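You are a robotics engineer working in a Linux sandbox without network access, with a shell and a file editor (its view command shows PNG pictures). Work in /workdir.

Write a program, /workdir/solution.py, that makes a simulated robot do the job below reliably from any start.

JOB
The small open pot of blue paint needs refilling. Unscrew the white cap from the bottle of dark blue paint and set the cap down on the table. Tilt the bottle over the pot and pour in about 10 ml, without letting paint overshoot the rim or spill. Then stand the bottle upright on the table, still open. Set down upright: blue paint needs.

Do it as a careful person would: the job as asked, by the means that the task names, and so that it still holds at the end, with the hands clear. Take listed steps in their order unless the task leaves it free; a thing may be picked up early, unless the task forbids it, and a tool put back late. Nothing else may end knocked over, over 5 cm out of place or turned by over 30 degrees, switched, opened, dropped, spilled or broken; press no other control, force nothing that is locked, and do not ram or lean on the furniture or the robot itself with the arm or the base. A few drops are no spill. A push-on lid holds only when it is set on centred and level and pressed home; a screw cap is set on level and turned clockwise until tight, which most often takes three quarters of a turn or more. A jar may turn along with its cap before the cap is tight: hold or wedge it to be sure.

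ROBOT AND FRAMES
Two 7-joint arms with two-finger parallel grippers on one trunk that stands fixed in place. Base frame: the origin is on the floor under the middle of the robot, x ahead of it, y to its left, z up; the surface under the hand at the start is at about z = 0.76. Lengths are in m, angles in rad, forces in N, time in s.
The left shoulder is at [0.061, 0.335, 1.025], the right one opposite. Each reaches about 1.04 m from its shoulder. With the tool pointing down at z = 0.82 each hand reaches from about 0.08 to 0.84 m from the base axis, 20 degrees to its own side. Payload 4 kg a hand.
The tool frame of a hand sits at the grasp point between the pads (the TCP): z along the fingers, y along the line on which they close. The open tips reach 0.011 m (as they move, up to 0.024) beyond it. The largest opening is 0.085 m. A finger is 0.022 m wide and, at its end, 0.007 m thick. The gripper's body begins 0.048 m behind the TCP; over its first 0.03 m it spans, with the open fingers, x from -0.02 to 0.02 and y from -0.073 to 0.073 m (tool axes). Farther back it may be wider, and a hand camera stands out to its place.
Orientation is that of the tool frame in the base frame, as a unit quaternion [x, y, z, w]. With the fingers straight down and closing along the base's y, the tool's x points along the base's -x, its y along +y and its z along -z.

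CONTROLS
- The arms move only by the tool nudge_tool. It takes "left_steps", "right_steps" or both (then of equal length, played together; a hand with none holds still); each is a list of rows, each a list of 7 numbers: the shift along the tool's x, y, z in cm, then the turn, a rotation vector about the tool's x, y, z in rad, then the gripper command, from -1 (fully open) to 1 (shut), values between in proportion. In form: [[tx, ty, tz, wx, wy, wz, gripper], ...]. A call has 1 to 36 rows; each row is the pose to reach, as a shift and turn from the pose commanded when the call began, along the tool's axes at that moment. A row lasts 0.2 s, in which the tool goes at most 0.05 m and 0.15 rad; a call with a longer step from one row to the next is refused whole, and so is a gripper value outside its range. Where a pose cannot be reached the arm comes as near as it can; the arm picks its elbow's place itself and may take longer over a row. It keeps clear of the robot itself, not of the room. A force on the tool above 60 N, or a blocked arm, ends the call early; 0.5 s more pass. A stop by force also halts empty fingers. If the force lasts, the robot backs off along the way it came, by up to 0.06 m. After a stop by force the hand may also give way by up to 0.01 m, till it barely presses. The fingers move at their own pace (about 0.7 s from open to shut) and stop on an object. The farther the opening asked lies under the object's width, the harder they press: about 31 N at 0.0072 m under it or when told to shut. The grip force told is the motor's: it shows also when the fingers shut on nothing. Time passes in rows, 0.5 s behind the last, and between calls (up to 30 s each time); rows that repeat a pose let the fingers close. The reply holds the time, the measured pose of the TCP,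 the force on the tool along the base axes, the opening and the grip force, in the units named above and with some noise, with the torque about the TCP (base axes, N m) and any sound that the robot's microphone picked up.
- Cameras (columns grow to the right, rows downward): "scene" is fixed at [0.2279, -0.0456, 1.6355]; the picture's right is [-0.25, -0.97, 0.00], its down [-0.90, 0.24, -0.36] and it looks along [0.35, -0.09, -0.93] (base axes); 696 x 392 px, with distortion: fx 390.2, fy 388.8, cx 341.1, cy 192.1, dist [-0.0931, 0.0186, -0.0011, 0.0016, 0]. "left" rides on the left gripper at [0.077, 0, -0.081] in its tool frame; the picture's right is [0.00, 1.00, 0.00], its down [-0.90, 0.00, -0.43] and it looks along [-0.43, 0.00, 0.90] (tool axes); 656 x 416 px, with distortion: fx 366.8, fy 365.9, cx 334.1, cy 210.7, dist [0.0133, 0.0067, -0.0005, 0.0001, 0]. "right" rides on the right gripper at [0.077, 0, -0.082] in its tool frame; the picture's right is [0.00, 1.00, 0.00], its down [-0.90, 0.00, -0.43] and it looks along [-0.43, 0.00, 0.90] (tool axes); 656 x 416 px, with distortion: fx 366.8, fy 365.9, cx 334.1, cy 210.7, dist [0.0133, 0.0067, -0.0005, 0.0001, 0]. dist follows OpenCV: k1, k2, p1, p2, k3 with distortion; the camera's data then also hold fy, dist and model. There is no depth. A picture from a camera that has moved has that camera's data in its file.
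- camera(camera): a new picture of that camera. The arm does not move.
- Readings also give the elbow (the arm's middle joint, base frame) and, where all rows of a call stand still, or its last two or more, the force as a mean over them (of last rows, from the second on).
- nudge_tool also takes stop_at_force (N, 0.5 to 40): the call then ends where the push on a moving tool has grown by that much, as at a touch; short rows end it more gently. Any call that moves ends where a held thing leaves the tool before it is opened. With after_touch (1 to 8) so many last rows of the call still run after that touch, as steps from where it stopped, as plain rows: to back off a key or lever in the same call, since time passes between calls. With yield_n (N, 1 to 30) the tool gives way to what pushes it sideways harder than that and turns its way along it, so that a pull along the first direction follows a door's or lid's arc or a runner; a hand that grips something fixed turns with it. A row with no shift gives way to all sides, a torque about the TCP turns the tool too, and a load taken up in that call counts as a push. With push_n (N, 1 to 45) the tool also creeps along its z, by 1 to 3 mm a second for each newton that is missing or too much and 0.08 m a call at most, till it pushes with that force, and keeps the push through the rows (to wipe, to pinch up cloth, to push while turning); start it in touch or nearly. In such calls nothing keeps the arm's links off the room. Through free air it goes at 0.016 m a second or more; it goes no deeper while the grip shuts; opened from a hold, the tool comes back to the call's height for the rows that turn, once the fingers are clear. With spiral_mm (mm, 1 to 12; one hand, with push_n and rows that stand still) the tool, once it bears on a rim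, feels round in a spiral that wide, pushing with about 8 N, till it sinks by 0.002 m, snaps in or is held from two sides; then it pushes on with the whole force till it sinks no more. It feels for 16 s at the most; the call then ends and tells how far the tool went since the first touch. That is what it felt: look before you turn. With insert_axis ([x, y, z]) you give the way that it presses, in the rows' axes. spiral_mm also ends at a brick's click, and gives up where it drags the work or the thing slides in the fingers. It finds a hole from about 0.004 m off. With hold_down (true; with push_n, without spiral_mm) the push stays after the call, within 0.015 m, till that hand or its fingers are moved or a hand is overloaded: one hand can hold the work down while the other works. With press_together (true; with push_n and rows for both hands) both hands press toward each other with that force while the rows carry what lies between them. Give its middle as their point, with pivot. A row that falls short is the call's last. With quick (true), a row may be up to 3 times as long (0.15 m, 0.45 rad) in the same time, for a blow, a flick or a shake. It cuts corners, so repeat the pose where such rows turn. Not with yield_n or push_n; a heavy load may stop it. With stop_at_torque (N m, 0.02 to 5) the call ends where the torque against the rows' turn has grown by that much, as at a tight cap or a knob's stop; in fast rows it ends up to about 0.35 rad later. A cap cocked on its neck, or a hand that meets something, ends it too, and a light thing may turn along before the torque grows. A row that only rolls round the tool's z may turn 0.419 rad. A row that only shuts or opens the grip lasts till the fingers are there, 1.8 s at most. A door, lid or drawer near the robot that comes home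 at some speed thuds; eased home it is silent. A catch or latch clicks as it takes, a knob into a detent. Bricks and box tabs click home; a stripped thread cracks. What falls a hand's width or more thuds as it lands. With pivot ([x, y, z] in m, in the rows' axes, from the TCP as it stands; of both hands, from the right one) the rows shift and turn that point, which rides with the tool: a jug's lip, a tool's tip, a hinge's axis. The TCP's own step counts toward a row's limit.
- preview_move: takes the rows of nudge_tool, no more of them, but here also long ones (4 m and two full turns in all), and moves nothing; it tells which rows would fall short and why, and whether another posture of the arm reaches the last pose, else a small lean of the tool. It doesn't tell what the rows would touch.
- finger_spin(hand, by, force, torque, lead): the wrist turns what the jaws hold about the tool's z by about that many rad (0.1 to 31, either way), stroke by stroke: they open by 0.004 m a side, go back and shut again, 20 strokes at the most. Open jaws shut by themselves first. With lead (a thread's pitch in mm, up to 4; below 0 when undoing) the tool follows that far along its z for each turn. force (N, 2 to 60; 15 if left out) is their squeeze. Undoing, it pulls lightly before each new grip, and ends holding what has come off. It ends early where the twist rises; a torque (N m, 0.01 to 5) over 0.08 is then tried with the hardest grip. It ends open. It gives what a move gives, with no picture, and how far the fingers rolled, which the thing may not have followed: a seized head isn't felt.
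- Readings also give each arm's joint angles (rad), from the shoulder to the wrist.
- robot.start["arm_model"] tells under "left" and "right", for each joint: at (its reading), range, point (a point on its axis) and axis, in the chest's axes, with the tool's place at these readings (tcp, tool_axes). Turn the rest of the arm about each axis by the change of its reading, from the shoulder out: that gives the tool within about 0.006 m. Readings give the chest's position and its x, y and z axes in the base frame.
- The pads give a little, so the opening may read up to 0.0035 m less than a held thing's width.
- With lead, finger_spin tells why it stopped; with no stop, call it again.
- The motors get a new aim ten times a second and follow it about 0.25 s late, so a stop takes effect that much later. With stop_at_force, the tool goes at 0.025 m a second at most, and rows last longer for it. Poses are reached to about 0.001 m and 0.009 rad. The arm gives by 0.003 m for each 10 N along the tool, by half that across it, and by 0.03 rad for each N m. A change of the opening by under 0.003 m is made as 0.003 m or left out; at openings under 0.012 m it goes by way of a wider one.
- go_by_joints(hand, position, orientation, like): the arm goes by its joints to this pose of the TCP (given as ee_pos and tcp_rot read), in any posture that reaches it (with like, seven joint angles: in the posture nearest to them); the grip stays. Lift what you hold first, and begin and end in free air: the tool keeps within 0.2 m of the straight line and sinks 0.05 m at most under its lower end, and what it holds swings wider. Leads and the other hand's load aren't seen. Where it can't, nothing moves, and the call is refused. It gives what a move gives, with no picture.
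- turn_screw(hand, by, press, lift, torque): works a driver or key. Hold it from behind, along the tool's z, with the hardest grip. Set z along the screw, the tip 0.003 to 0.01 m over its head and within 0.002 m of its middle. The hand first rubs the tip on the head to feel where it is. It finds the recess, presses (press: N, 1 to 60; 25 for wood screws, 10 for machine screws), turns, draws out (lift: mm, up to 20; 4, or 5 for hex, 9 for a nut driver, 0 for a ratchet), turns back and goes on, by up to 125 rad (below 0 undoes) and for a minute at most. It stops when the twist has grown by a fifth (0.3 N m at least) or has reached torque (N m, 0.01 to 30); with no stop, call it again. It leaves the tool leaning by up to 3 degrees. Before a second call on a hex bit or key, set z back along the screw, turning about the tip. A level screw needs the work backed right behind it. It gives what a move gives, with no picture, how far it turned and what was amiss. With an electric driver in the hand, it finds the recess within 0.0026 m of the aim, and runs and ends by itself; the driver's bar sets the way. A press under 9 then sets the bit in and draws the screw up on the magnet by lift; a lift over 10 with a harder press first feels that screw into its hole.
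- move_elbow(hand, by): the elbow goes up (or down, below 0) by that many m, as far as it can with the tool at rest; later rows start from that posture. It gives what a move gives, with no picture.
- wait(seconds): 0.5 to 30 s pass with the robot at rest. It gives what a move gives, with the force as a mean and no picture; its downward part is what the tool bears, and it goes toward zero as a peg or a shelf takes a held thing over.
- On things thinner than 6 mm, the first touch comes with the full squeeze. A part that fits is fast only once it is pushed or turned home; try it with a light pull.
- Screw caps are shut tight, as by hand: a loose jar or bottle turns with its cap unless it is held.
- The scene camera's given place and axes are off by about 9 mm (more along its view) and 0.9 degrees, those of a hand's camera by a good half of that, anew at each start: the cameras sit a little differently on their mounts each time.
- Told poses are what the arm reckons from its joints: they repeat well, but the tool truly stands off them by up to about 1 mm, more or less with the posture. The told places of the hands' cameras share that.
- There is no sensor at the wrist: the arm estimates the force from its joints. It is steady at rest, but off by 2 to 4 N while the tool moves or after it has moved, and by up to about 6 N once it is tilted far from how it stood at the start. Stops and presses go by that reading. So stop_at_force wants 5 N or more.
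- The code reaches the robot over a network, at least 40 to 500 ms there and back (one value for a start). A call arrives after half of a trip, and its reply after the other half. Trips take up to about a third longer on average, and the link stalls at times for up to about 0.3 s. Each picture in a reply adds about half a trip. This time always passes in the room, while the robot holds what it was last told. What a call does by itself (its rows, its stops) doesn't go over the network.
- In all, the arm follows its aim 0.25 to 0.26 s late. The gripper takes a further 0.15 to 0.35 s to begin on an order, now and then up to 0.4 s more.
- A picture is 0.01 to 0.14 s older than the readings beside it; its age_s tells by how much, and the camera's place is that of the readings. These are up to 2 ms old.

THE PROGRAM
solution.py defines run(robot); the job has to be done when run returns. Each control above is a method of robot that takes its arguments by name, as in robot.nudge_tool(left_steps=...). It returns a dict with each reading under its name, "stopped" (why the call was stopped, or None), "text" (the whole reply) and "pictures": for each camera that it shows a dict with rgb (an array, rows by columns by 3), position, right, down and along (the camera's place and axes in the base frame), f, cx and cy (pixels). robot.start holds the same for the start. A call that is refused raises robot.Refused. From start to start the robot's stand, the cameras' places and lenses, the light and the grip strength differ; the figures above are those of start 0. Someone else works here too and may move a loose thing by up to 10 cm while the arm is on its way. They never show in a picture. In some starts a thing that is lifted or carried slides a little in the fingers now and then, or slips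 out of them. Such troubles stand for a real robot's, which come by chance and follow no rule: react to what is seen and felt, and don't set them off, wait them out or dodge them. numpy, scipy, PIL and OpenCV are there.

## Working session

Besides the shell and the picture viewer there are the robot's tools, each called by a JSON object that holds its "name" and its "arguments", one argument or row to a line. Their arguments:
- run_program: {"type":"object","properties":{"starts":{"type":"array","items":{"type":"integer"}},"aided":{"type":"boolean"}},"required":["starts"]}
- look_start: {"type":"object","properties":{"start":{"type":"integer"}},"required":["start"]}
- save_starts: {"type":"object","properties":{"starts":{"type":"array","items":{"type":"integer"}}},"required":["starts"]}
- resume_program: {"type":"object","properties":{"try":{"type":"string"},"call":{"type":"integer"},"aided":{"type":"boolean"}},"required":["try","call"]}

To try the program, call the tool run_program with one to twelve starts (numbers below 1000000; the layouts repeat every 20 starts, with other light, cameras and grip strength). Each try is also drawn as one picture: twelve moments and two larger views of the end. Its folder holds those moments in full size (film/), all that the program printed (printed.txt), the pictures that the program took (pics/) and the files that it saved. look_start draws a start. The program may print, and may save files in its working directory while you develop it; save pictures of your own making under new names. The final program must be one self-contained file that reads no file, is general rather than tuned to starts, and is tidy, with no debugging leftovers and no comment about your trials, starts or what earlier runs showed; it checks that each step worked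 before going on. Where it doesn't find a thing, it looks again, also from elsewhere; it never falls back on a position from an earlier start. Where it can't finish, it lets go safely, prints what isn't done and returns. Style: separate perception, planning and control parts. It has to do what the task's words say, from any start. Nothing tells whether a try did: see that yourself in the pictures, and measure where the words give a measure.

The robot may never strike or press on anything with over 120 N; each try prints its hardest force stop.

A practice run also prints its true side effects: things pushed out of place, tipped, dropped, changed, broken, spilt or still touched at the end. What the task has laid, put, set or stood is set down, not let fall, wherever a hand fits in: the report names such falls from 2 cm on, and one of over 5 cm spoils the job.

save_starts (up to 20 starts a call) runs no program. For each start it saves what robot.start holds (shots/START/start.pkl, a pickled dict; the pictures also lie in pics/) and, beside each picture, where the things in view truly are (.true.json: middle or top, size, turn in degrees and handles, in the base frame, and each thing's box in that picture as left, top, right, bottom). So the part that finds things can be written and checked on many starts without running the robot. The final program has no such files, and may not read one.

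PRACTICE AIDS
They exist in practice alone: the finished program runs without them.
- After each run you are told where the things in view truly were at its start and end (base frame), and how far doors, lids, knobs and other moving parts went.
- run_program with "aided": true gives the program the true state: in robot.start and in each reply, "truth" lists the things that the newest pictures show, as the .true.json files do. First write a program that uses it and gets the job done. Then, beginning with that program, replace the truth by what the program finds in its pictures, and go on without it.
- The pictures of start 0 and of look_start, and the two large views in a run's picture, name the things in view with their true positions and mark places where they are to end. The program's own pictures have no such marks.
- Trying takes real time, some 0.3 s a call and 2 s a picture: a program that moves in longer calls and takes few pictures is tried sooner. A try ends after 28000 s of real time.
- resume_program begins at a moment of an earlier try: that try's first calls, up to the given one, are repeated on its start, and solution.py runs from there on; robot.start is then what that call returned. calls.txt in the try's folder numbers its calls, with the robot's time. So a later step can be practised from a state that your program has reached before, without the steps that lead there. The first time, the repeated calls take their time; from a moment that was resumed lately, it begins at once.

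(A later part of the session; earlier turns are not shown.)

{"name": "run_program", "arguments": {
  "starts": [9,18,20,21,22,23],
  "aided": true
}}

```text
start 9: the program ran to its end; ended at 168 s after 154 calls; force stops 0; side effects: none; picture: runs/010_start9/film.png
truly, at the start (base frame, m): blue paint bottle middle [0.49, 0.0, 0.81], turned -90.0 degrees; blue paint pot middle [0.49, -0.15, 0.774], turned -90.0 degrees; craft table top [0.72, -0.15, 0.76], turned -90.0 degrees; paint bottle cap middle [0.49, 0.0, 0.856], turned -90.0 degrees; small mixing cup middle [0.645, 0.195, 0.78], turned -90.0 degrees; turntable plate middle [0.68, -0.42, 0.788], turned to -0.0 degrees (shut 0.0, open 360.0); slate blue oval stone middle [0.728, -0.17, 0.77], turned -87.0 degrees; cotton swab middle [0.741, -0.335, 0.762], turned -100.0 degrees; bare oval cement stone middle [0.65, 0.31, 0.769], turned -102.0 degrees; cotton swab middle [0.763, -0.335, 0.762], turned -93.0 degrees; paper towel middle [0.738, -0.138, 0.76], its own corners [[0.607, 0.01, 0.76], [0.589, -0.269, 0.76], [0.869, -0.287, 0.76], [0.887, -0.007, 0.76]], 100% lying open; pink pot lid middle [0.75, 0.185, 0.784], turned -90.0 degrees; wooden stirring stick middle [0.703, 0.27, 0.761], turned -94.0 degrees
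truly, at the end (base frame, m): blue paint bottle middle [0.49, 0.0, 0.81], turned -90.0 degrees; blue paint pot middle [0.49, -0.15, 0.774], turned -90.0 degrees; craft table top [0.72, -0.15, 0.76], turned -90.0 degrees; paint bottle cap middle [0.411, -0.1, 0.767], turned -90.0 degrees; small mixing cup middle [0.645, 0.195, 0.78], turned -90.0 degrees; turntable plate middle [0.68, -0.42, 0.788], turned to -0.0 degrees (shut 0.0, open 360.0); slate blue oval stone middle [0.728, -0.17, 0.77], turned -87.0 degrees; painting turntable middle [0.68, -0.42, 0.77], turned -90.0 degrees; pink pot lid middle [0.75, 0.185, 0.784], turned -90.0 degrees; cotton swab middle [0.741, -0.335, 0.762], turned -100.0 degrees; wooden stirring stick middle [0.703, 0.27, 0.761], turned -94.0 degrees; pink paint pot middle [0.75, 0.185, 0.773], turned -90.0 degrees; paper towel middle [0.738, -0.138, 0.76], its own corners [[0.607, 0.01, 0.76], [0.589, -0.269, 0.76], [0.869, -0.287, 0.76], [0.887, -0.007, 0.76]], 100% lying open; cotton swab middle [0.763, -0.335, 0.762], turned -93.0 degrees; paint bottle cap middle [0.815, 0.075, 0.856], turned -78.0 degrees; cotton swab middle [0.785, -0.335, 0.762], turned -86.0 degrees
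truly, parts that move: turntable plate turns from 0 (shut) to 360 (open) degrees: -0 at the start, -0 to -0 on the way, -0 at the end
!! dose 10.03
Done: 10.0 ml poured.

start 18: the program ran to its end; ended at 141 s after 265 calls; force stops 0; side effects: none; picture: runs/010_start18/film.png
truly, at the start (base frame, m): blue paint bottle middle [0.54, 0.05, 0.81], turned -90.0 degrees; blue paint pot middle [0.54, -0.1, 0.774], turned -90.0 degrees; craft table top [0.77, -0.1, 0.76], turned -90.0 degrees; paint bottle cap middle [0.54, 0.05, 0.856], turned -90.0 degrees; turntable plate middle [0.73, -0.37, 0.788], turned to -0.0 degrees (shut 0.0, open 360.0); painting turntable middle [0.73, -0.37, 0.77], turned -90.0 degrees; cotton swab middle [0.791, -0.285, 0.762], turned -100.0 degrees; small mixing cup middle [0.695, 0.245, 0.78], turned -90.0 degrees
truly, at the end (base frame, m): blue paint bottle middle [0.54, 0.05, 0.81], turned -90.0 degrees; blue paint pot middle [0.54, -0.1, 0.774], turned -90.0 degrees; craft table top [0.77, -0.1, 0.76], turned -90.0 degrees; small mixing cup middle [0.695, 0.245, 0.78], turned -90.0 degrees; paint bottle cap middle [0.45, -0.045, 0.767], turned -90.0 degrees; turntable plate middle [0.73, -0.37, 0.788], turned to -0.0 degrees (shut 0.0, open 360.0); slate blue oval stone middle [0.778, -0.12, 0.77], turned -87.0 degrees; bare oval cement stone middle [0.7, 0.36, 0.769], turned -102.0 degrees; painting turntable middle [0.73, -0.37, 0.77], turned -90.0 degrees; pink pot lid middle [0.8, 0.235, 0.784], turned -90.0 degrees; cotton swab middle [0.791, -0.285, 0.762], turned -100.0 degrees; wooden stirring stick middle [0.753, 0.32, 0.761], turned -94.0 degrees; paper towel middle [0.788, -0.088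, 0.76], its own corners [[0.657, 0.06, 0.76], [0.639, -0.219, 0.76], [0.919, -0.237, 0.76], [0.937, 0.043, 0.76]], 100% lying open; pink paint pot middle [0.8, 0.235, 0.773], turned -90.0 degrees; cotton swab middle [0.813, -0.285, 0.762], turned -93.0 degrees; paint bottle cap middle [0.865, 0.125, 0.856], turned -78.0 degrees
truly, parts that move: turntable plate turns from 0 (shut) to 360 (open) degrees: -0 at the start, -0 to -0 on the way, -0 at the end; left table drawer slides from 0 (shut) to 320 (open) mm: 0 at the start, 0 to 0 on the way, 0 at the end
!! dose 9.51
Done: 9.5 ml poured.

start 20: the program ran to its end; ended at 138 s after 209 calls; force stops 0; side effects: none; picture: runs/010_start20/film.png
truly, at the start (base frame, m): blue paint bottle middle [0.49, 0.0, 0.81], turned -90.0 degrees; blue paint pot middle [0.49, -0.15, 0.774], turned -90.0 degrees; craft table top [0.72, -0.15, 0.76], turned -90.0 degrees; paint bottle cap middle [0.49, 0.0, 0.856], turned -90.0 degrees; small mixing cup middle [0.645, 0.195, 0.78], turned -90.0 degrees; turntable plate middle [0.68, -0.42, 0.788], turned to -0.0 degrees (shut 0.0, open 360.0); painting turntable middle [0.68, -0.42, 0.77], turned -90.0 degrees; bare oval cement stone middle [0.65, 0.31, 0.769], turned -102.0 degrees; pink pot lid middle [0.75, 0.185, 0.784], turned -90.0 degrees; paint bottle cap middle [0.815, 0.075, 0.856], turned -78.0 degrees; pink paint pot middle [0.75, 0.185, 0.773], turned -90.0 degrees; cotton swab middle [0.741, -0.335, 0.762], turned -100.0 degrees; wooden stirring stick middle [0.703, 0.27, 0.761], turned -94.0 degrees; slate blue oval stone middle [0.728, -0.17, 0.77], turned -87.0 degrees; cotton swab middle [0.763, -0.335, 0.762], turned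 -93.0 degrees; white paint bottle middle [0.815, 0.075, 0.81], turned -78.0 degrees
truly, at the end (base frame, m): blue paint bottle middle [0.489, -0.001, 0.81], turned -95.0 degrees; blue paint pot middle [0.49, -0.15, 0.774], turned -90.0 degrees; craft table top [0.72, -0.15, 0.76], turned -90.0 degrees; small mixing cup middle [0.645, 0.195, 0.78], turned -90.0 degrees; paint bottle cap middle [0.396, -0.09, 0.767], turned -90.0 degrees; turntable plate middle [0.68, -0.42, 0.788], turned to -0.0 degrees (shut 0.0, open 360.0); slate blue oval stone middle [0.728, -0.17, 0.77], turned -87.0 degrees; bare oval cement stone middle [0.65, 0.31, 0.769], turned -102.0 degrees; painting turntable middle [0.68, -0.42, 0.77], turned -90.0 degrees; pink pot lid middle [0.75, 0.185, 0.784], turned -90.0 degrees; cotton swab middle [0.741, -0.335, 0.762], turned -100.0 degrees; wooden stirring stick middle [0.703, 0.27, 0.761], turned -94.0 degrees; pink paint pot middle [0.75, 0.185, 0.773], turned -90.0 degrees; paper towel middle [0.738, -0.138, 0.76], its own corners [[0.607, 0.01, 0.76], [0.589, -0.269, 0.76], [0.869, -0.287, 0.76], [0.887, -0.007, 0.76]], 100% lying open; cotton swab middle [0.763, -0.335, 0.762], turned -93.0 degrees; paint bottle cap middle [0.815, 0.075, 0.856], turned -78.0 degrees
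truly, parts that move: turntable plate turns from 0 (shut) to 360 (open) degrees: -0 at the start, -0 to -0 on the way, -0 at the end
!! dose 8.88
Done: 8.9 ml poured.

start 21: the program ran to its end; ended at 152 s after 127 calls; force stops 0; side effects: none; picture: runs/010_start21/film.png
truly, at the start (base frame, m): blue paint bottle middle [0.59, 0.05, 0.81], turned -90.0 degrees; blue paint pot middle [0.59, -0.1, 0.774], turned -90.0 degrees; craft table top [0.82, -0.1, 0.76], turned -90.0 degrees; paint bottle cap middle [0.59, 0.05, 0.856], turned -90.0 degrees; small mixing cup middle [0.745, 0.245, 0.78], turned -90.0 degrees
truly, at the end (base frame, m): blue paint bottle middle [0.589, 0.05, 0.81], turned -90.0 degrees; blue paint pot middle [0.59, -0.1, 0.774], turned -90.0 degrees; craft table top [0.82, -0.1, 0.76], turned -90.0 degrees; small mixing cup middle [0.745, 0.245, 0.78], turned -90.0 degrees; paint bottle cap middle [0.496, -0.04, 0.767], turned -90.0 degrees; turntable plate middle [0.78, -0.37, 0.788], turned to -0.0 degrees (shut 0.0, open 360.0); slate blue oval stone middle [0.828, -0.12, 0.77], turned -87.0 degrees; bare oval cement stone middle [0.75, 0.36, 0.769], turned -102.0 degrees; painting turntable middle [0.78, -0.37, 0.77], turned -90.0 degrees; pink pot lid middle [0.85, 0.235, 0.784], turned -90.0 degrees; wooden stirring stick middle [0.803, 0.32, 0.761], turned -94.0 degrees; cotton swab middle [0.841, -0.285, 0.762], turned -100.0 degrees; pink paint pot middle [0.85, 0.235, 0.773], turned -90.0 degrees; paper towel middle [0.838, -0.088, 0.76], its own corners [[0.707, 0.06, 0.76], [0.689, -0.219, 0.76], [0.969, -0.237, 0.76], [0.987, 0.043, 0.76]], 100% lying open; cotton swab middle [0.863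, -0.285, 0.762], turned -93.0 degrees; paint bottle cap middle [0.915, 0.125, 0.856], turned -78.0 degrees
truly, parts that move: left table drawer slides from 0 (shut) to 320 (open) mm: 0 at the start, 0 to 0 on the way, 0 at the end; turntable plate turns from 0 (shut) to 360 (open) degrees: -0 at the start, -0 to -0 on the way, -0 at the end
!! dose 9.97
Done: 10.0 ml poured.

start 22: the program ran to its end; ended at 153 s after 133 calls; force stops 0; side effects: none; picture: runs/010_start22/film.png
truly, at the start (base frame, m): blue paint bottle middle [0.54, 0.05, 0.81], turned -90.0 degrees; blue paint pot middle [0.54, -0.1, 0.774], turned -90.0 degrees; craft table top [0.77, -0.1, 0.76], turned -90.0 degrees; paint bottle cap middle [0.54, 0.05, 0.856], turned -90.0 degrees; small mixing cup middle [0.695, 0.245, 0.78], turned -90.0 degrees; bare oval cement stone middle [0.7, 0.36, 0.769], turned -102.0 degrees; pink pot lid middle [0.8, 0.235, 0.784], turned -90.0 degrees; wooden stirring stick middle [0.753, 0.32, 0.761], turned -94.0 degrees; pink paint pot middle [0.8, 0.235, 0.773], turned -90.0 degrees; teal pot lid middle [0.815, 0.31, 0.784], turned -90.0 degrees; rough round cement cast middle [0.705, 0.46, 0.77], turned -60.0 degrees; teal paint pot middle [0.815, 0.31, 0.773], turned -90.0 degrees; white paint bottle middle [0.865, 0.125, 0.81], turned -78.0 degrees; yellow pot lid middle [0.825, 0.385, 0.784], turned -90.0 degrees
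truly, at the end (base frame, m): blue paint bottle middle [0.542, 0.05, 0.81], turned -90.0 degrees; blue paint pot middle [0.54, -0.1, 0.774], turned -90.0 degrees; craft table top [0.77, -0.1, 0.76], turned -90.0 degrees; paint bottle cap middle [0.465, -0.056, 0.767], turned -90.0 degrees; small mixing cup middle [0.695, 0.245, 0.78], turned -90.0 degrees; turntable plate middle [0.73, -0.37, 0.788], turned to -0.0 degrees (shut 0.0, open 360.0); slate blue oval stone middle [0.778, -0.12, 0.77], turned -87.0 degrees; painting turntable middle [0.73, -0.37, 0.77], turned -90.0 degrees; pink pot lid middle [0.8, 0.235, 0.784], turned -90.0 degrees; wooden stirring stick middle [0.753, 0.32, 0.761], turned -94.0 degrees; pink paint pot middle [0.8, 0.235, 0.773], turned -90.0 degrees; cotton swab middle [0.791, -0.285, 0.762], turned -100.0 degrees; paper towel middle [0.788, -0.088, 0.76], its own corners [[0.657, 0.06, 0.76], [0.639, -0.219, 0.76], [0.919, -0.237, 0.76], [0.937, 0.043, 0.76]], 100% lying open; paint bottle cap middle [0.865, 0.125, 0.856], turned -78.0 degrees; cotton swab middle [0.813, -0.285, 0.762], turned -93.0 degrees; cotton swab middle [0.835, -0.285, 0.762], turned -86.0 degrees
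truly, parts that move: turntable plate turns from 0 (shut) to 360 (open) degrees: -0 at the start, -0 to -0 on the way, -0 at the end
!! dose 10.30
Done: 10.3 ml poured.

start 23: the program ran to its end; ended at 169 s after 134 calls; force stops 0; side effects: none; picture: runs/010_start23/film.png
truly, at the start (base frame, m): blue paint bottle middle [0.49, 0.0, 0.81], turned -90.0 degrees; blue paint pot middle [0.49, -0.15, 0.774], turned -90.0 degrees; craft table top [0.72, -0.15, 0.76], turned -90.0 degrees; paint bottle cap middle [0.49, 0.0, 0.856], turned -90.0 degrees; turntable plate middle [0.68, -0.42, 0.788], turned to -0.0 degrees (shut 0.0, open 360.0); slate blue oval stone middle [0.728, -0.17, 0.77], turned -87.0 degrees; painting turntable middle [0.68, -0.42, 0.77], turned -90.0 degrees; cotton swab middle [0.741, -0.335, 0.762], turned -100.0 degrees; paper towel middle [0.738, -0.138, 0.76], its own corners [[0.607, 0.01, 0.76], [0.589, -0.269, 0.76], [0.869, -0.287, 0.76], [0.887, -0.007, 0.76]], 100% lying open; cotton swab middle [0.763, -0.335, 0.762], turned -93.0 degrees; small mixing cup middle [0.645, 0.195, 0.78], turned -90.0 degrees; cotton swab middle [0.785, -0.335, 0.762], turned -86.0 degrees; pink and white dotting tool middle [0.803, -0.206, 0.766], turned 4.0 degrees; paint palette middle [0.768, -0.078, 0.767], turned -96.0 degrees; bare oval cement stone middle [0.65, 0.31, 0.769], turned -102.0 degrees
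truly, at the end (base frame, m): blue paint bottle middle [0.49, 0.0, 0.81], turned -90.0 degrees; blue paint pot middle [0.49, -0.15, 0.774], turned -90.0 degrees; craft table top [0.72, -0.15, 0.76], turned -90.0 degrees; paint bottle cap middle [0.415, -0.105, 0.767], turned -84.0 degrees; small mixing cup middle [0.645, 0.195, 0.78], turned -90.0 degrees; turntable plate middle [0.68, -0.42, 0.788], turned to -0.0 degrees (shut 0.0, open 360.0); slate blue oval stone middle [0.728, -0.17, 0.77], turned -87.0 degrees; bare oval cement stone middle [0.65, 0.31, 0.769], turned -102.0 degrees; painting turntable middle [0.68, -0.42, 0.77], turned -90.0 degrees; pink pot lid middle [0.75, 0.185, 0.784], turned -90.0 degrees; wooden stirring stick middle [0.703, 0.27, 0.761], turned -94.0 degrees; cotton swab middle [0.741, -0.335, 0.762], turned -100.0 degrees; pink paint pot middle [0.75, 0.185, 0.773], turned -90.0 degrees; paper towel middle [0.738, -0.138, 0.76], its own corners [[0.607, 0.01, 0.76], [0.589, -0.269, 0.76], [0.869, -0.287, 0.76], [0.887, -0.007, 0.76]], 100% lying open; cotton swab middle [0.763, -0.335, 0.762], turned -93.0 degrees; paint bottle cap middle [0.815, 0.075, 0.856], turned -78.0 degrees
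truly, parts that move: turntable plate turns from 0 (shut) to 360 (open) degrees: -0 at the start, -0 to -0 on the way, -0 at the end
!! dose 9.88
Done: 9.9 ml poured.
```

```bash
cd /workdir/dev; wc -l p*.py devwrap.py; cat build.sh; cat p0_head.py p1_see.py
```

```text
  119 p0_head.py
  388 p1_see.py
  216 p2_plan.py
  512 p3_ctl.py
   68 devwrap.py
 1303 total
cd /workdir/dev; cat p0_head.py p1_see.py p2_plan.py p3_ctl.py $1 > ../solution.py; python3 -m py_compile ../solution.py; rm -rf ../__pycache__
"""Refill the small pot of blue paint from the bottle of dark blue paint.

The left hand takes the bottle from the side and keeps it throughout. The right hand unscrews
the cap, sets it down, and then holds its camera on the pot, so that the pour can be dosed by
the rise of the paint. Lengths are in m, angles in rad and volumes in ml.
"""
import itertools
from collections import namedtuple

import cv2
import numpy as np
from scipy.optimize import least_squares
from scipy.spatial.transform import Rotation
from scipy.stats import theilslopes

UP = np.array([0.0, 0.0, 1.0])
TABLE_Z = 0.76

# The robot.
SHOULDER = {"left": np.array([0.061, 0.335, 1.025]), "right": np.array([0.061, -0.335, 1.025])}
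CAMERA_PLACE = np.array([0.077, 0.0, -0.081])   # in the tool frame
CAMERA_SQUINT = np.radians(25.5)                # between the camera's axis and the fingers
FULL_OPENING = 0.085
WRIST_BEHIND = 0.31                             # from the TCP to the wrist's bend

# The things, with heights counted from their own foot.
BOTTLE_RADIUS, BOTTLE_HEIGHT, NECK_RADIUS = 0.0174, 0.100, 0.008
CAP_RADIUS, CAP_HEIGHT, CAP_SEAT = 0.0115, 0.015, 0.088
POT_RADIUS, POT_BORE, POT_HEIGHT = 0.024, 0.0226, 0.028

DOSE = 10.0
DOSE_LEEWAY = 1.7       # a second pour can't add less than about twice this


# ------------------------------------------------------------------------------ geometry

class Pose(namedtuple("Pose", "at axes")):
    """A frame: its origin, and its axes as the columns of a matrix."""

    def place(self, points):
        return self.at + np.asarray(points) @ self.axes.T

    def local(self, points):
        return (np.asarray(points) - self.at) @ self.axes

    def carry(self, other):
        return Pose(self.place(other.at), self.axes @ other.axes)

    def inverse(self):
        return Pose(-self.at @ self.axes, self.axes.T)

    def shifted(self, by):
        return Pose(self.at + by, self.axes)

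    def gap_to(self, other):
        """The distance and the angle between the two frames."""
        return norm(other.at - self.at), norm(turn_between(self.axes, other.axes))

    def toward(self, other, part):
        return Pose(self.at + part * (other.at - self.at),
                    turn(part * turn_between(self.axes, other.axes)) @ self.axes)


def norm(vectors):
    return np.linalg.norm(vectors, axis=-1)


def turn(rotation_vector):
    return Rotation.from_rotvec(rotation_vector).as_matrix()


def turn_between(first, second):
    return Rotation.from_matrix(second @ first.T).as_rotvec()


def heading(azimuth):
    return np.stack([np.cos(azimuth), np.sin(azimuth), np.zeros_like(azimuth)], axis=-1)


RING = heading(np.linspace(0, 2 * np.pi, 24, endpoint=False))


def bearing(vector):
    return float(np.arctan2(vector[1], vector[0]))


def on_table(xy):
    return np.array([xy[0], xy[1], TABLE_Z])


def standing(xy, azimuth=0.0):
    """The pose of a round thing on its foot. Its x axis is the way that a holding hand points."""
    return Pose(on_table(xy), turn(azimuth * UP))


def lying(xy, azimuth, radius, length):
    """The pose of a round thing on its side, with its middle at xy and its top toward the azimuth."""
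    return Pose(on_table(xy) + radius * UP - length / 2 * heading(azimuth),
                turn(azimuth * UP) @ turn([0, np.pi / 2, 0]))


def raised(pose, height):
    """The pose, lifted if it is less than that height over the table."""
    return pose.shifted(max(0.0, TABLE_Z + height - pose.at[2]) * UP)


def is_upright(pose):
    return pose.axes[2, 2] > 0.9


def paint_radius(level):
    """The radius of the paint's surface in the slightly tapered pot."""
    return POT_BORE - 0.095 * (POT_HEIGHT - level)


def paint_between(low, high):
    return 1e6 * np.pi * paint_radius((low + high) / 2) ** 2 * (high - low)


# ---------------------------------------------------------------------------- perception

Colour = namedtuple("Colour", "blueness light")
Sighting = namedtuple("Sighting", "pose merit")
Pot = namedtuple("Pot", "xy level merit")


def best_of(findings):
    return max(filter(None, findings), key=lambda finding: finding.merit, default=None)


class View:
    """A picture with its camera model and its colours sorted into wood, white and blue."""

    def __init__(self, picture, mount_error=np.zeros(3)):
        axes = np.column_stack([picture["right"], picture["down"], picture["along"]])
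        self.camera = Pose(np.asarray(picture["position"]) + axes @ mount_error, axes)
        self.focal = np.array([picture["f"], picture.get("fy", picture["f"])])
        self.centre = np.array([picture["cx"], picture["cy"]])
        self.dist = np.asarray(picture.get("dist", np.zeros(5)), float)
        self.size = np.array(picture["rgb"].shape[1::-1])

        self.log = np.log(cv2.GaussianBlur(picture["rgb"].astype(np.float32), (0, 0), 0.8) + 6)
        red, green, blue = cv2.split(self.log)
        warm = blue - red < -0.3
        wood = np.median(self.log[warm], axis=0) if warm.mean() > 0.02 else np.array([5, 4.8, 4.48])
        # Measured against the table's wood, so that a colour cast drops out: 0 on wood,
        # about 0.5 on white or grey, about 0.85 on the paint.
        self.blueness = blue - red - np.float32(wood[2] - wood[0])
        greenness = green - red - (wood[1] - wood[0])
        self.light = green - wood[1]
        self.wood = (abs(self.blueness) < 0.14) & (abs(greenness) < 0.1) & (self.light > -0.9)
        self.white = (abs(self.blueness - 0.53) < 0.17) & (self.light > -0.15)
        self.blue = ((abs(self.blueness - 1.03) < 0.37) & (abs(self.light + 0.57) < 0.83)
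                     & (abs(greenness / (abs(self.blueness) + 1e-6) - 0.46) < 0.16))

    def project(self, points):
        local = self.camera.local(points)
        x, y = np.moveaxis(local[..., :2] / np.maximum(local[..., 2:], 1e-3), -1, 0)
        k1, k2, p1, p2, k3 = self.dist
        r2 = np.minimum(x * x + y * y, 2.0)
        gain = 1 + r2 * (k1 + r2 * (k2 + r2 * k3))
        bent = [x * gain + 2 * p1 * x * y + p2 * (r2 + 2 * x * x),
                y * gain + p1 * (r2 + 2 * y * y) + 2 * p2 * x * y]
        return np.stack(bent, axis=-1) * self.focal + self.centre

    def rays(self, pixels):
        flat = (np.reshape(pixels, (-1, 1, 2)) - self.centre) / self.focal
        flat = cv2.undistortPoints(flat, np.eye(3), self.dist).reshape(-1, 2)
        return np.column_stack([flat, np.ones(len(flat))]) @ self.camera.axes.T

    def at_height(self, rays, height):
        """Where the rays pass that height over the table, as x and y."""
        eye = self.camera.at
        return eye[:2] + rays[:, :2] * (TABLE_Z + height - eye[2]) / np.minimum(rays[:, 2:], -1e-3)

    def shows(self, pixels):
        inside = (pixels > 1) & (pixels < self.size - 2)
        return inside[..., 0] & inside[..., 1]

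    @staticmethod
    def sample(image, pixels):
        """Reads the image at an array of pixels of shape (m, n, 2)."""
        return cv2.remap(np.asarray(image, np.float32), pixels.astype(np.float32), None,
                         cv2.INTER_LINEAR, borderMode=cv2.BORDER_REPLICATE)

    def patches(self, mask, height, least_area, most_area):
        """The mask's patches over the work area that have such a true area if they are at that
        height, the largest first, each as its middle pixel and its place."""
        _, _, stats, middles = cv2.connectedComponentsWithStats(mask.astype(np.uint8))
        found = []
        for number in 1 + np.argsort(-stats[1:, cv2.CC_STAT_AREA])[:20]:
            pixels, xy = stats[number, cv2.CC_STAT_AREA], self.at_height(self.rays(middles[number]), height)[0]
            area = pixels * (self.camera.local(on_table(xy) + height * UP)[2] / self.focal[0]) ** 2
            if pixels > 50 and least_area < area < most_area and 0.2 < xy[0] < 0.95 and abs(xy[1]) < 0.6:
                found.append((middles[number], xy))
        return found

    def band_colours(self, pose, bands):
        """The blueness and light of each (low, high, radius) band of a round thing, or nan where
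        it doesn't show. Later bands hide earlier ones."""
        canvas = np.zeros(self.size[::-1], np.uint8)
        for number, (low, high, radius) in enumerate(bands, 1):
            rims = np.concatenate([radius * RING + low * UP, radius * RING + high * UP])
            hull = cv2.convexHull(np.round(self.project(pose.place(rims))).astype(np.int32))
            cv2.fillConvexPoly(canvas, hull, number)
        regions = [canvas == number for number in range(1, len(bands) + 1)]
        return [Colour(*(np.median(image[region]) if region.sum() >= 15 else np.nan
                         for image in (self.blueness, self.light))) for region in regions]


class Lathe(namedtuple("Lathe", "profile rings")):
    """A round solid: its profile as (height, radius) and its edges as (height, radius, side).

    The side is 1 for the half of an edge that faces the eye, -1 for the other, 0 for both.
    """

    def outline(self, eye):
        """The visible edges in the solid's own frame, as points and tangents."""
        azimuth, away = bearing(eye), max(norm(eye[:2]), 1e-6)
        points, tangents = [], []
        for (low, first), (high, last) in zip(self.profile, self.profile[1:]):
            slope = (last - first) / (high - low)
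            for height in np.arange(low + 0.0007, high, 0.0016):
                radius = first + slope * (height - low)
                cosine = (radius - slope * (height - eye[2])) / away
                for side in (1, -1) if abs(cosine) < 0.95 else ():
                    out = heading(azimuth + side * np.arccos(cosine))
                    points.append(radius * out + height * UP)
                    tangents.append(slope * out + UP)
        for height, radius, side in self.rings:
            for angle in np.arange(0.0008, 2 * np.pi * radius, 0.0016) / radius:
                if side * np.cos(angle) >= 0:
                    points.append(radius * heading(azimuth + angle) + height * UP)
                    tangents.append(heading(azimuth + angle + np.pi / 2))
        return np.array(points), np.array(tangents)


class OpenFingers:
    """The edges of the fully open pads that the hand's own camera sees, in the tool frame."""
    EDGES = np.array([[[6, 42.5, 11], [-6, 42.5, 11]], [[-11, 42.5, 5], [-11, 42.5, -12]],
                      [[11, 44.0, 6], [11, 44.0, -22]], [[11, 50.0, 6], [11, 50.0, -22]],
                      [[10.5, 43.5, 9.3], [10.5, 48.5, 9.3]]]) / 1000

    def outline(self, eye):
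        edges = np.concatenate([self.EDGES, self.EDGES * [1, -1, 1]])
        points = np.linspace(edges[:, 0], edges[:, 1], 8)
        along = edges[:, 1] - edges[:, 0]
        tangents = np.broadcast_to(along / norm(along)[:, None], points.shape)
        return points.reshape(-1, 3), tangents.reshape(-1, 3)


LABEL = (0.013, 0.060)
SHOULDER_PROFILE = [(0.072, BOTTLE_RADIUS), (0.077, 0.0158), (0.081, 0.013)]
NECK_PROFILE = [(CAP_SEAT, NECK_RADIUS), (BOTTLE_HEIGHT, NECK_RADIUS)]
LABEL_RINGS = [(height, BOTTLE_RADIUS, 1) for height in LABEL]
MOUTH_RINGS = [(BOTTLE_HEIGHT, NECK_RADIUS, -1), (BOTTLE_HEIGHT, NECK_RADIUS - 0.0012, 0)]
CAPPED_BOTTLE = Lathe(
    [(0.004, BOTTLE_RADIUS), *SHOULDER_PROFILE, (CAP_SEAT, CAP_RADIUS), (CAP_SEAT + 0.014, CAP_RADIUS)],
    [*LABEL_RINGS, (CAP_SEAT, CAP_RADIUS, 1), (CAP_SEAT + CAP_HEIGHT, CAP_RADIUS - 0.0004, 0)])
OPEN_BOTTLE = Lathe([(0.004, BOTTLE_RADIUS), *SHOULDER_PROFILE, *NECK_PROFILE], LABEL_RINGS + MOUTH_RINGS)
BOTTLE_ABOVE_FINGERS = Lathe([(0.062, BOTTLE_RADIUS), *SHOULDER_PROFILE, *NECK_PROFILE],
                             LABEL_RINGS[1:] + MOUTH_RINGS)
LOOSE_CAP = Lathe([(0.0, CAP_RADIUS), (0.014, CAP_RADIUS)],
                  [(0.0, CAP_RADIUS, 1), (CAP_HEIGHT, CAP_RADIUS - 0.0004, 0)])


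def edge_strengths(view, solid, pose_of, middle, spans, grid):
    """For each grid point round the middle, how sharp an edge each outline point lies on."""
    pose = pose_of(middle)
    points, tangents = solid.outline(pose.local(view.camera.at))
    pixels = view.project(pose.place(points))
    along = view.project(pose.place(points + 1e-4 * tangents)) - pixels
    across = along[:, ::-1] * [1, -1] / np.maximum(norm(along), 1e-9)[:, None]
    swings = np.array([10 * (view.project(pose_of(middle + 0.1 * span).place(points)) - pixels)
                       for span in np.diag(spans)])
    stride = np.median(norm(swings), axis=1).max() * (grid[1, -1] - grid[0, -1])
    reach = max(1.3, 0.45 * stride) * across
    tried = pixels + np.tensordot(grid, swings, 1)
    change = view.sample(view.log, tried + reach) - view.sample(view.log, tried - reach)
    step = np.sqrt(np.einsum("...i,...i", change, change))
    return step / (step + 0.25) * view.shows(tried)


def fit_edges(view, solid, pose_of, spans):
    """Finds the parameters, each within its span of zero, whose pose lays the solid's outline
    on the picture's edges. The merit is the share of the outline in view that lies on an edge."""
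    spans = np.array(spans, float)

    def search(middle, scale, count):
        grid = np.array(list(itertools.product(np.linspace(-1, 1, count), repeat=len(spans))))
        strengths = edge_strengths(view, solid, pose_of, middle, scale * spans, grid)
        order = np.argsort(-strengths.mean(axis=1))
        return middle + grid[order] * scale * spans, strengths[order[0]]

    seeds = [np.zeros(len(spans))]
    for seed in search(seeds[0], 1.0, 15)[0][:200]:
        if len(seeds) < 5 and all(abs((seed - other) / spans).max() > 0.2 for other in seeds):
            seeds.append(seed)
    fits = []
    for seed in seeds:
        for scale in (0.18, 0.05):
            ranked, strength = search(seed, scale, 7)
            seed = ranked[0]
        fits.append((seed, strength))
    seed, strength = max(fits, key=lambda fit: fit[1].mean())
    return Sighting(pose_of(seed), np.sum(strength > 0.3) / max(np.sum(strength > 0), 0.6 * len(strength)))


def measure_mount_error(picture, tool):
    """How far the camera sits off its told place, in its own axes, judged by the open fingers."""
    view = View(picture)
    seen = fit_edges(view, OpenFingers(), lambda p: tool.shifted(view.camera.axes @ p), [0.012, 0.012, 0.016])
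    return (tool.at - seen.pose.at) @ view.camera.axes if seen.merit > 0.7 else None


def fit_on_table(view, solid, guess, span):
    """Fits a standing or lying solid within that span of the guess."""
    if is_upright(guess):
        # The free height takes up what is left of the camera's error.
        seen = fit_edges(view, solid, guess.shifted, [span, span, 0.005])
        return Sighting(Pose(on_table(seen.pose.at), guess.axes), seen.merit)
    middle = guess.place(solid.profile[-1][0] / 2 * UP)

    def rolled(p):
        swing = turn(p[2] * UP)
        return Pose(middle + [p[0], p[1], 0] + swing @ (guess.at - middle), swing @ guess.axes)

    return fit_edges(view, solid, rolled, [span, span, 0.3])


def bottle_colours(view, pose):
    """The colours of the bottle's label, shoulder and top, if it has that pose."""
    label, _, shoulder, _, top = view.band_colours(pose, [
        (*LABEL, 0.016), (LABEL[1], 0.072, BOTTLE_RADIUS), (0.072, 0.078, 0.015),
        (0.084, CAP_SEAT, CAP_RADIUS), (0.091, 0.099, 0.007)])
    return label, shoulder, top


def wears_cap(view, pose):
    _, shoulder, top = bottle_colours(view, pose)
    return top.blueness < 0.66 and top.light > shoulder.light + 0.1


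def looks_like_bottle(view, pose):
    label, shoulder, _ = bottle_colours(view, pose)
    return shoulder.blueness > 0.58 and not label.blueness > shoulder.blueness - 0.2


def fit_bottle(view, capped, guess):
    """The bottle near the guess, or None."""
    seen = fit_on_table(view, CAPPED_BOTTLE if capped else OPEN_BOTTLE, guess, 0.018)
    genuine = looks_like_bottle(view, seen.pose) and (wears_cap(view, seen.pose) or not capped)
    return seen if seen.merit > 0.7 and genuine else None


def find_bottle(view, capped):
    """The bottle, found by its blue shoulder: standing if there is one, else lying."""
    upright = [standing(xy + 0.008 * heading(bearing(xy - view.camera.at[:2]))[:2])
               for _, xy in view.patches(view.blue, 0.074, 4e-5, 2e-3)]
    fallen = (lying(xy - 0.027 * heading(azimuth)[:2], azimuth, BOTTLE_RADIUS, BOTTLE_HEIGHT)
              for _, xy in view.patches(view.blue, 0.025, 1e-4, 1.4e-3)
              for azimuth in np.radians(np.arange(0, 360, 30)))
    labelled = (guess for guess in fallen if bottle_colours(view, guess)[0].blueness > 0.15)
    for guesses in (upright, itertools.islice(labelled, 24)):
        seen = best_of(fit_bottle(view, capped, guess) for guess in guesses)
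        if seen and seen.merit > 0.83:
            return seen
    return None


def blue_ends(view, lines):
    """Where the blue first ends along each line of pixels, as a part of its length, else nan."""
    values = cv2.GaussianBlur(view.sample(view.blueness, lines), (7, 1), 1.5)
    inside = np.median(values[:, :4])
    steps = values.shape[1] - 1
    left = values < inside - 0.22
    first = np.argmax(left, axis=1)
    rows = np.arange(len(lines))
    before, after = values[rows, first - 1], values[rows, first]
    ends = (first - (inside - 0.22 - after) / np.maximum(before - after, 1e-6)) / steps
    return np.where(left.any(axis=1) & (first > 0), ends, np.nan)


def fit_pot(view, middle):
    """Fits the pot to the blue patch round that pixel, which is the paint's surface as far as
    the rim lets it be seen. Gives None if the patch has another shape."""
    guess = view.at_height(view.rays(middle), 0.02)[0]
    scale = view.focal[0] / norm(view.camera.at - on_table(guess))
    spokes = 0.038 * scale * heading(np.linspace(0, 2 * np.pi, 72, endpoint=False))[:, :2]
    ends = blue_ends(view, middle + spokes[:, None] * np.linspace(0, 1, 160)[:, None])
    rays = view.rays((middle + spokes * ends[:, None])[np.isfinite(ends)].reshape(-1, 2)) \
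        if np.isfinite(ends).sum() > 40 else None
    if rays is None:
        return None

    def misses(p):
        xy, level = p[:2] / 1000, p[2] / 1000
        paint = norm(view.at_height(rays, level) - xy) - paint_radius(level)
        rim = norm(view.at_height(rays, POT_HEIGHT) - xy) - POT_BORE
        return np.append(scale * np.maximum(paint, rim), 0.15 * (p[2] - 16))

    rough = least_squares(misses, np.append(1000 * guess, 16), loss="soft_l1", max_nfev=15)
    fit = least_squares(misses, rough.x, loss="cauchy", f_scale=0.7, max_nfev=15)
    merit = np.sum(abs(fit.fun[:-1]) < max(1.3, 0.0009 * scale)) / len(spokes)
    level = fit.x[2] / 1000
    return Pot(fit.x[:2] / 1000, level, merit) if merit > 0.6 and 0.003 < level < 0.03 else None


def find_pot(view):
    return best_of(fit_pot(view, middle) for middle, _ in view.patches(view.blue, 0.02, 2e-4, 2.2e-3))


def pot_stays(view, xy):
    pot = fit_pot(view, view.project(on_table(xy) + 0.02 * UP))
    return pot is not None and norm(pot.xy - xy) < 0.004


def read_level(view, xy):
    """The paint's height on the pot's far wall, or None where it doesn't show clearly."""
    far = heading(bearing(xy - view.camera.at[:2]) + np.radians(np.linspace(-50, 50, 41)))
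    heights = np.linspace(0.006, POT_HEIGHT + 0.002, 120)
    wall = on_table(xy) + far[:, None] * paint_radius(heights)[:, None] + heights[:, None] * UP
    levels = heights[0] + np.ptp(heights) * blue_ends(view, view.project(wall))
    if np.isfinite(levels).mean() < 0.6:
        return None
    agreeing = abs(levels - np.nanmedian(levels)) < 0.0007
    return float(levels[agreeing].mean()) if agreeing.mean() > 0.5 else None


def find_loose_cap(view, near, radius):
    """The cap, standing or lying on the table within that radius, or None."""
    found = []
    for _, xy in view.patches(view.white, 0.012, 1e-4, 1.1e-3):
        if norm(xy - near) < radius:
            guesses = [standing(xy)] + [lying(xy, azimuth, CAP_RADIUS, CAP_HEIGHT)
                                        for azimuth in np.radians(np.arange(0, 360, 30))]
            for guess in guesses:
                seen = fit_on_table(view, LOOSE_CAP, guess, 0.008)
                body, = view.band_colours(seen.pose, [(0, CAP_HEIGHT, CAP_RADIUS)])
                if seen.merit > 0.75 and 0.3 < body.blueness < 0.7 and body.light > -0.4:
                    found.append(seen)
                    if is_upright(guess) and seen.merit > 0.9:
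                        break
    return best_of(found)


def measure_grip(view, tool, grip):
    """The open bottle's pose in the holding tool's frame, or None if it isn't seen there.

    Between the pads it can shift in their plane and swing about their normal. A bigger change
    from the given pose is believed only if it fits clearly better than a smaller one."""
    def fit(pose_of, spans):
        seen = fit_edges(view, BOTTLE_ABOVE_FINGERS, lambda p: tool.carry(pose_of(p)), spans)
        return Sighting(tool.inverse().carry(seen.pose), seen.merit)

    def slid(p):
        swing = turn([0, p[2], 0])
        mouth = grip.place(BOTTLE_HEIGHT * UP)
        return Pose(mouth + [p[0], 0, p[1]] + swing @ (grip.at - mouth), swing @ grip.axes)

    best = Sighting(grip, fit(grip.shifted, [0.0007] * 3).merit)
    for spans in (None, [0.005, 0.006, 0.12], [0.016, 0.018, 0.35]):
        if best.merit < 0.88:
            seen = fit(fit(slid, spans).pose.shifted, [0.001] * 3) if spans else fit(grip.shifted, [0.003] * 3)
            best = seen if seen.merit > best.merit + 0.06 else best
    return best.pose if best.merit > 0.7 else None


class TableMap:
    """Which parts of the table were seen to be bare wood."""
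    CELL = 0.005

    def __init__(self):
        x, y = np.meshgrid(np.arange(0.15, 1.0, self.CELL), np.arange(-0.6, 0.7, self.CELL), indexing="ij")
        self.cells = np.stack([x, y, np.full_like(x, TABLE_Z)], axis=-1)
        self.bare = np.zeros(x.shape, bool)

    def add(self, view):
        pixels = view.project(self.cells)
        near = norm(self.cells - view.camera.at) < 0.65
        wood = (view.sample(view.wood, pixels) > 0.7) & view.shows(pixels) & near
        self.bare |= cv2.morphologyEx(wood.astype(np.uint8), cv2.MORPH_OPEN, np.ones((3, 3))) > 0

    def renew(self, view, xy):
        """Takes the table round that place from this view alone. Tells whether it is bare."""
        away = norm(self.cells[..., :2] - xy)
        self.bare &= away > 0.055
        self.add(view)
        return not self.unknown()[away < 0.03].any()

    def unknown(self):
        """The cells not seen to be bare, without small specks of paint."""
        return cv2.morphologyEx((~self.bare).astype(np.uint8), cv2.MORPH_OPEN, np.ones((3, 3))) > 0

    def clutter(self):
        """The unknown cells behind the table's front edge."""
        return self.unknown() & (self.depth() > 0)

    def depth(self):
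        """How far behind the table's front edge each cell lies."""
        return self.CELL * np.cumsum(np.cumsum(self.bare, axis=0) > 0, axis=0)

    def room(self):
        """Each cell's distance from the nearest one not known to be bare."""
        return self.CELL * cv2.distanceTransform((~self.unknown()).astype(np.uint8), cv2.DIST_L2, 5)
```

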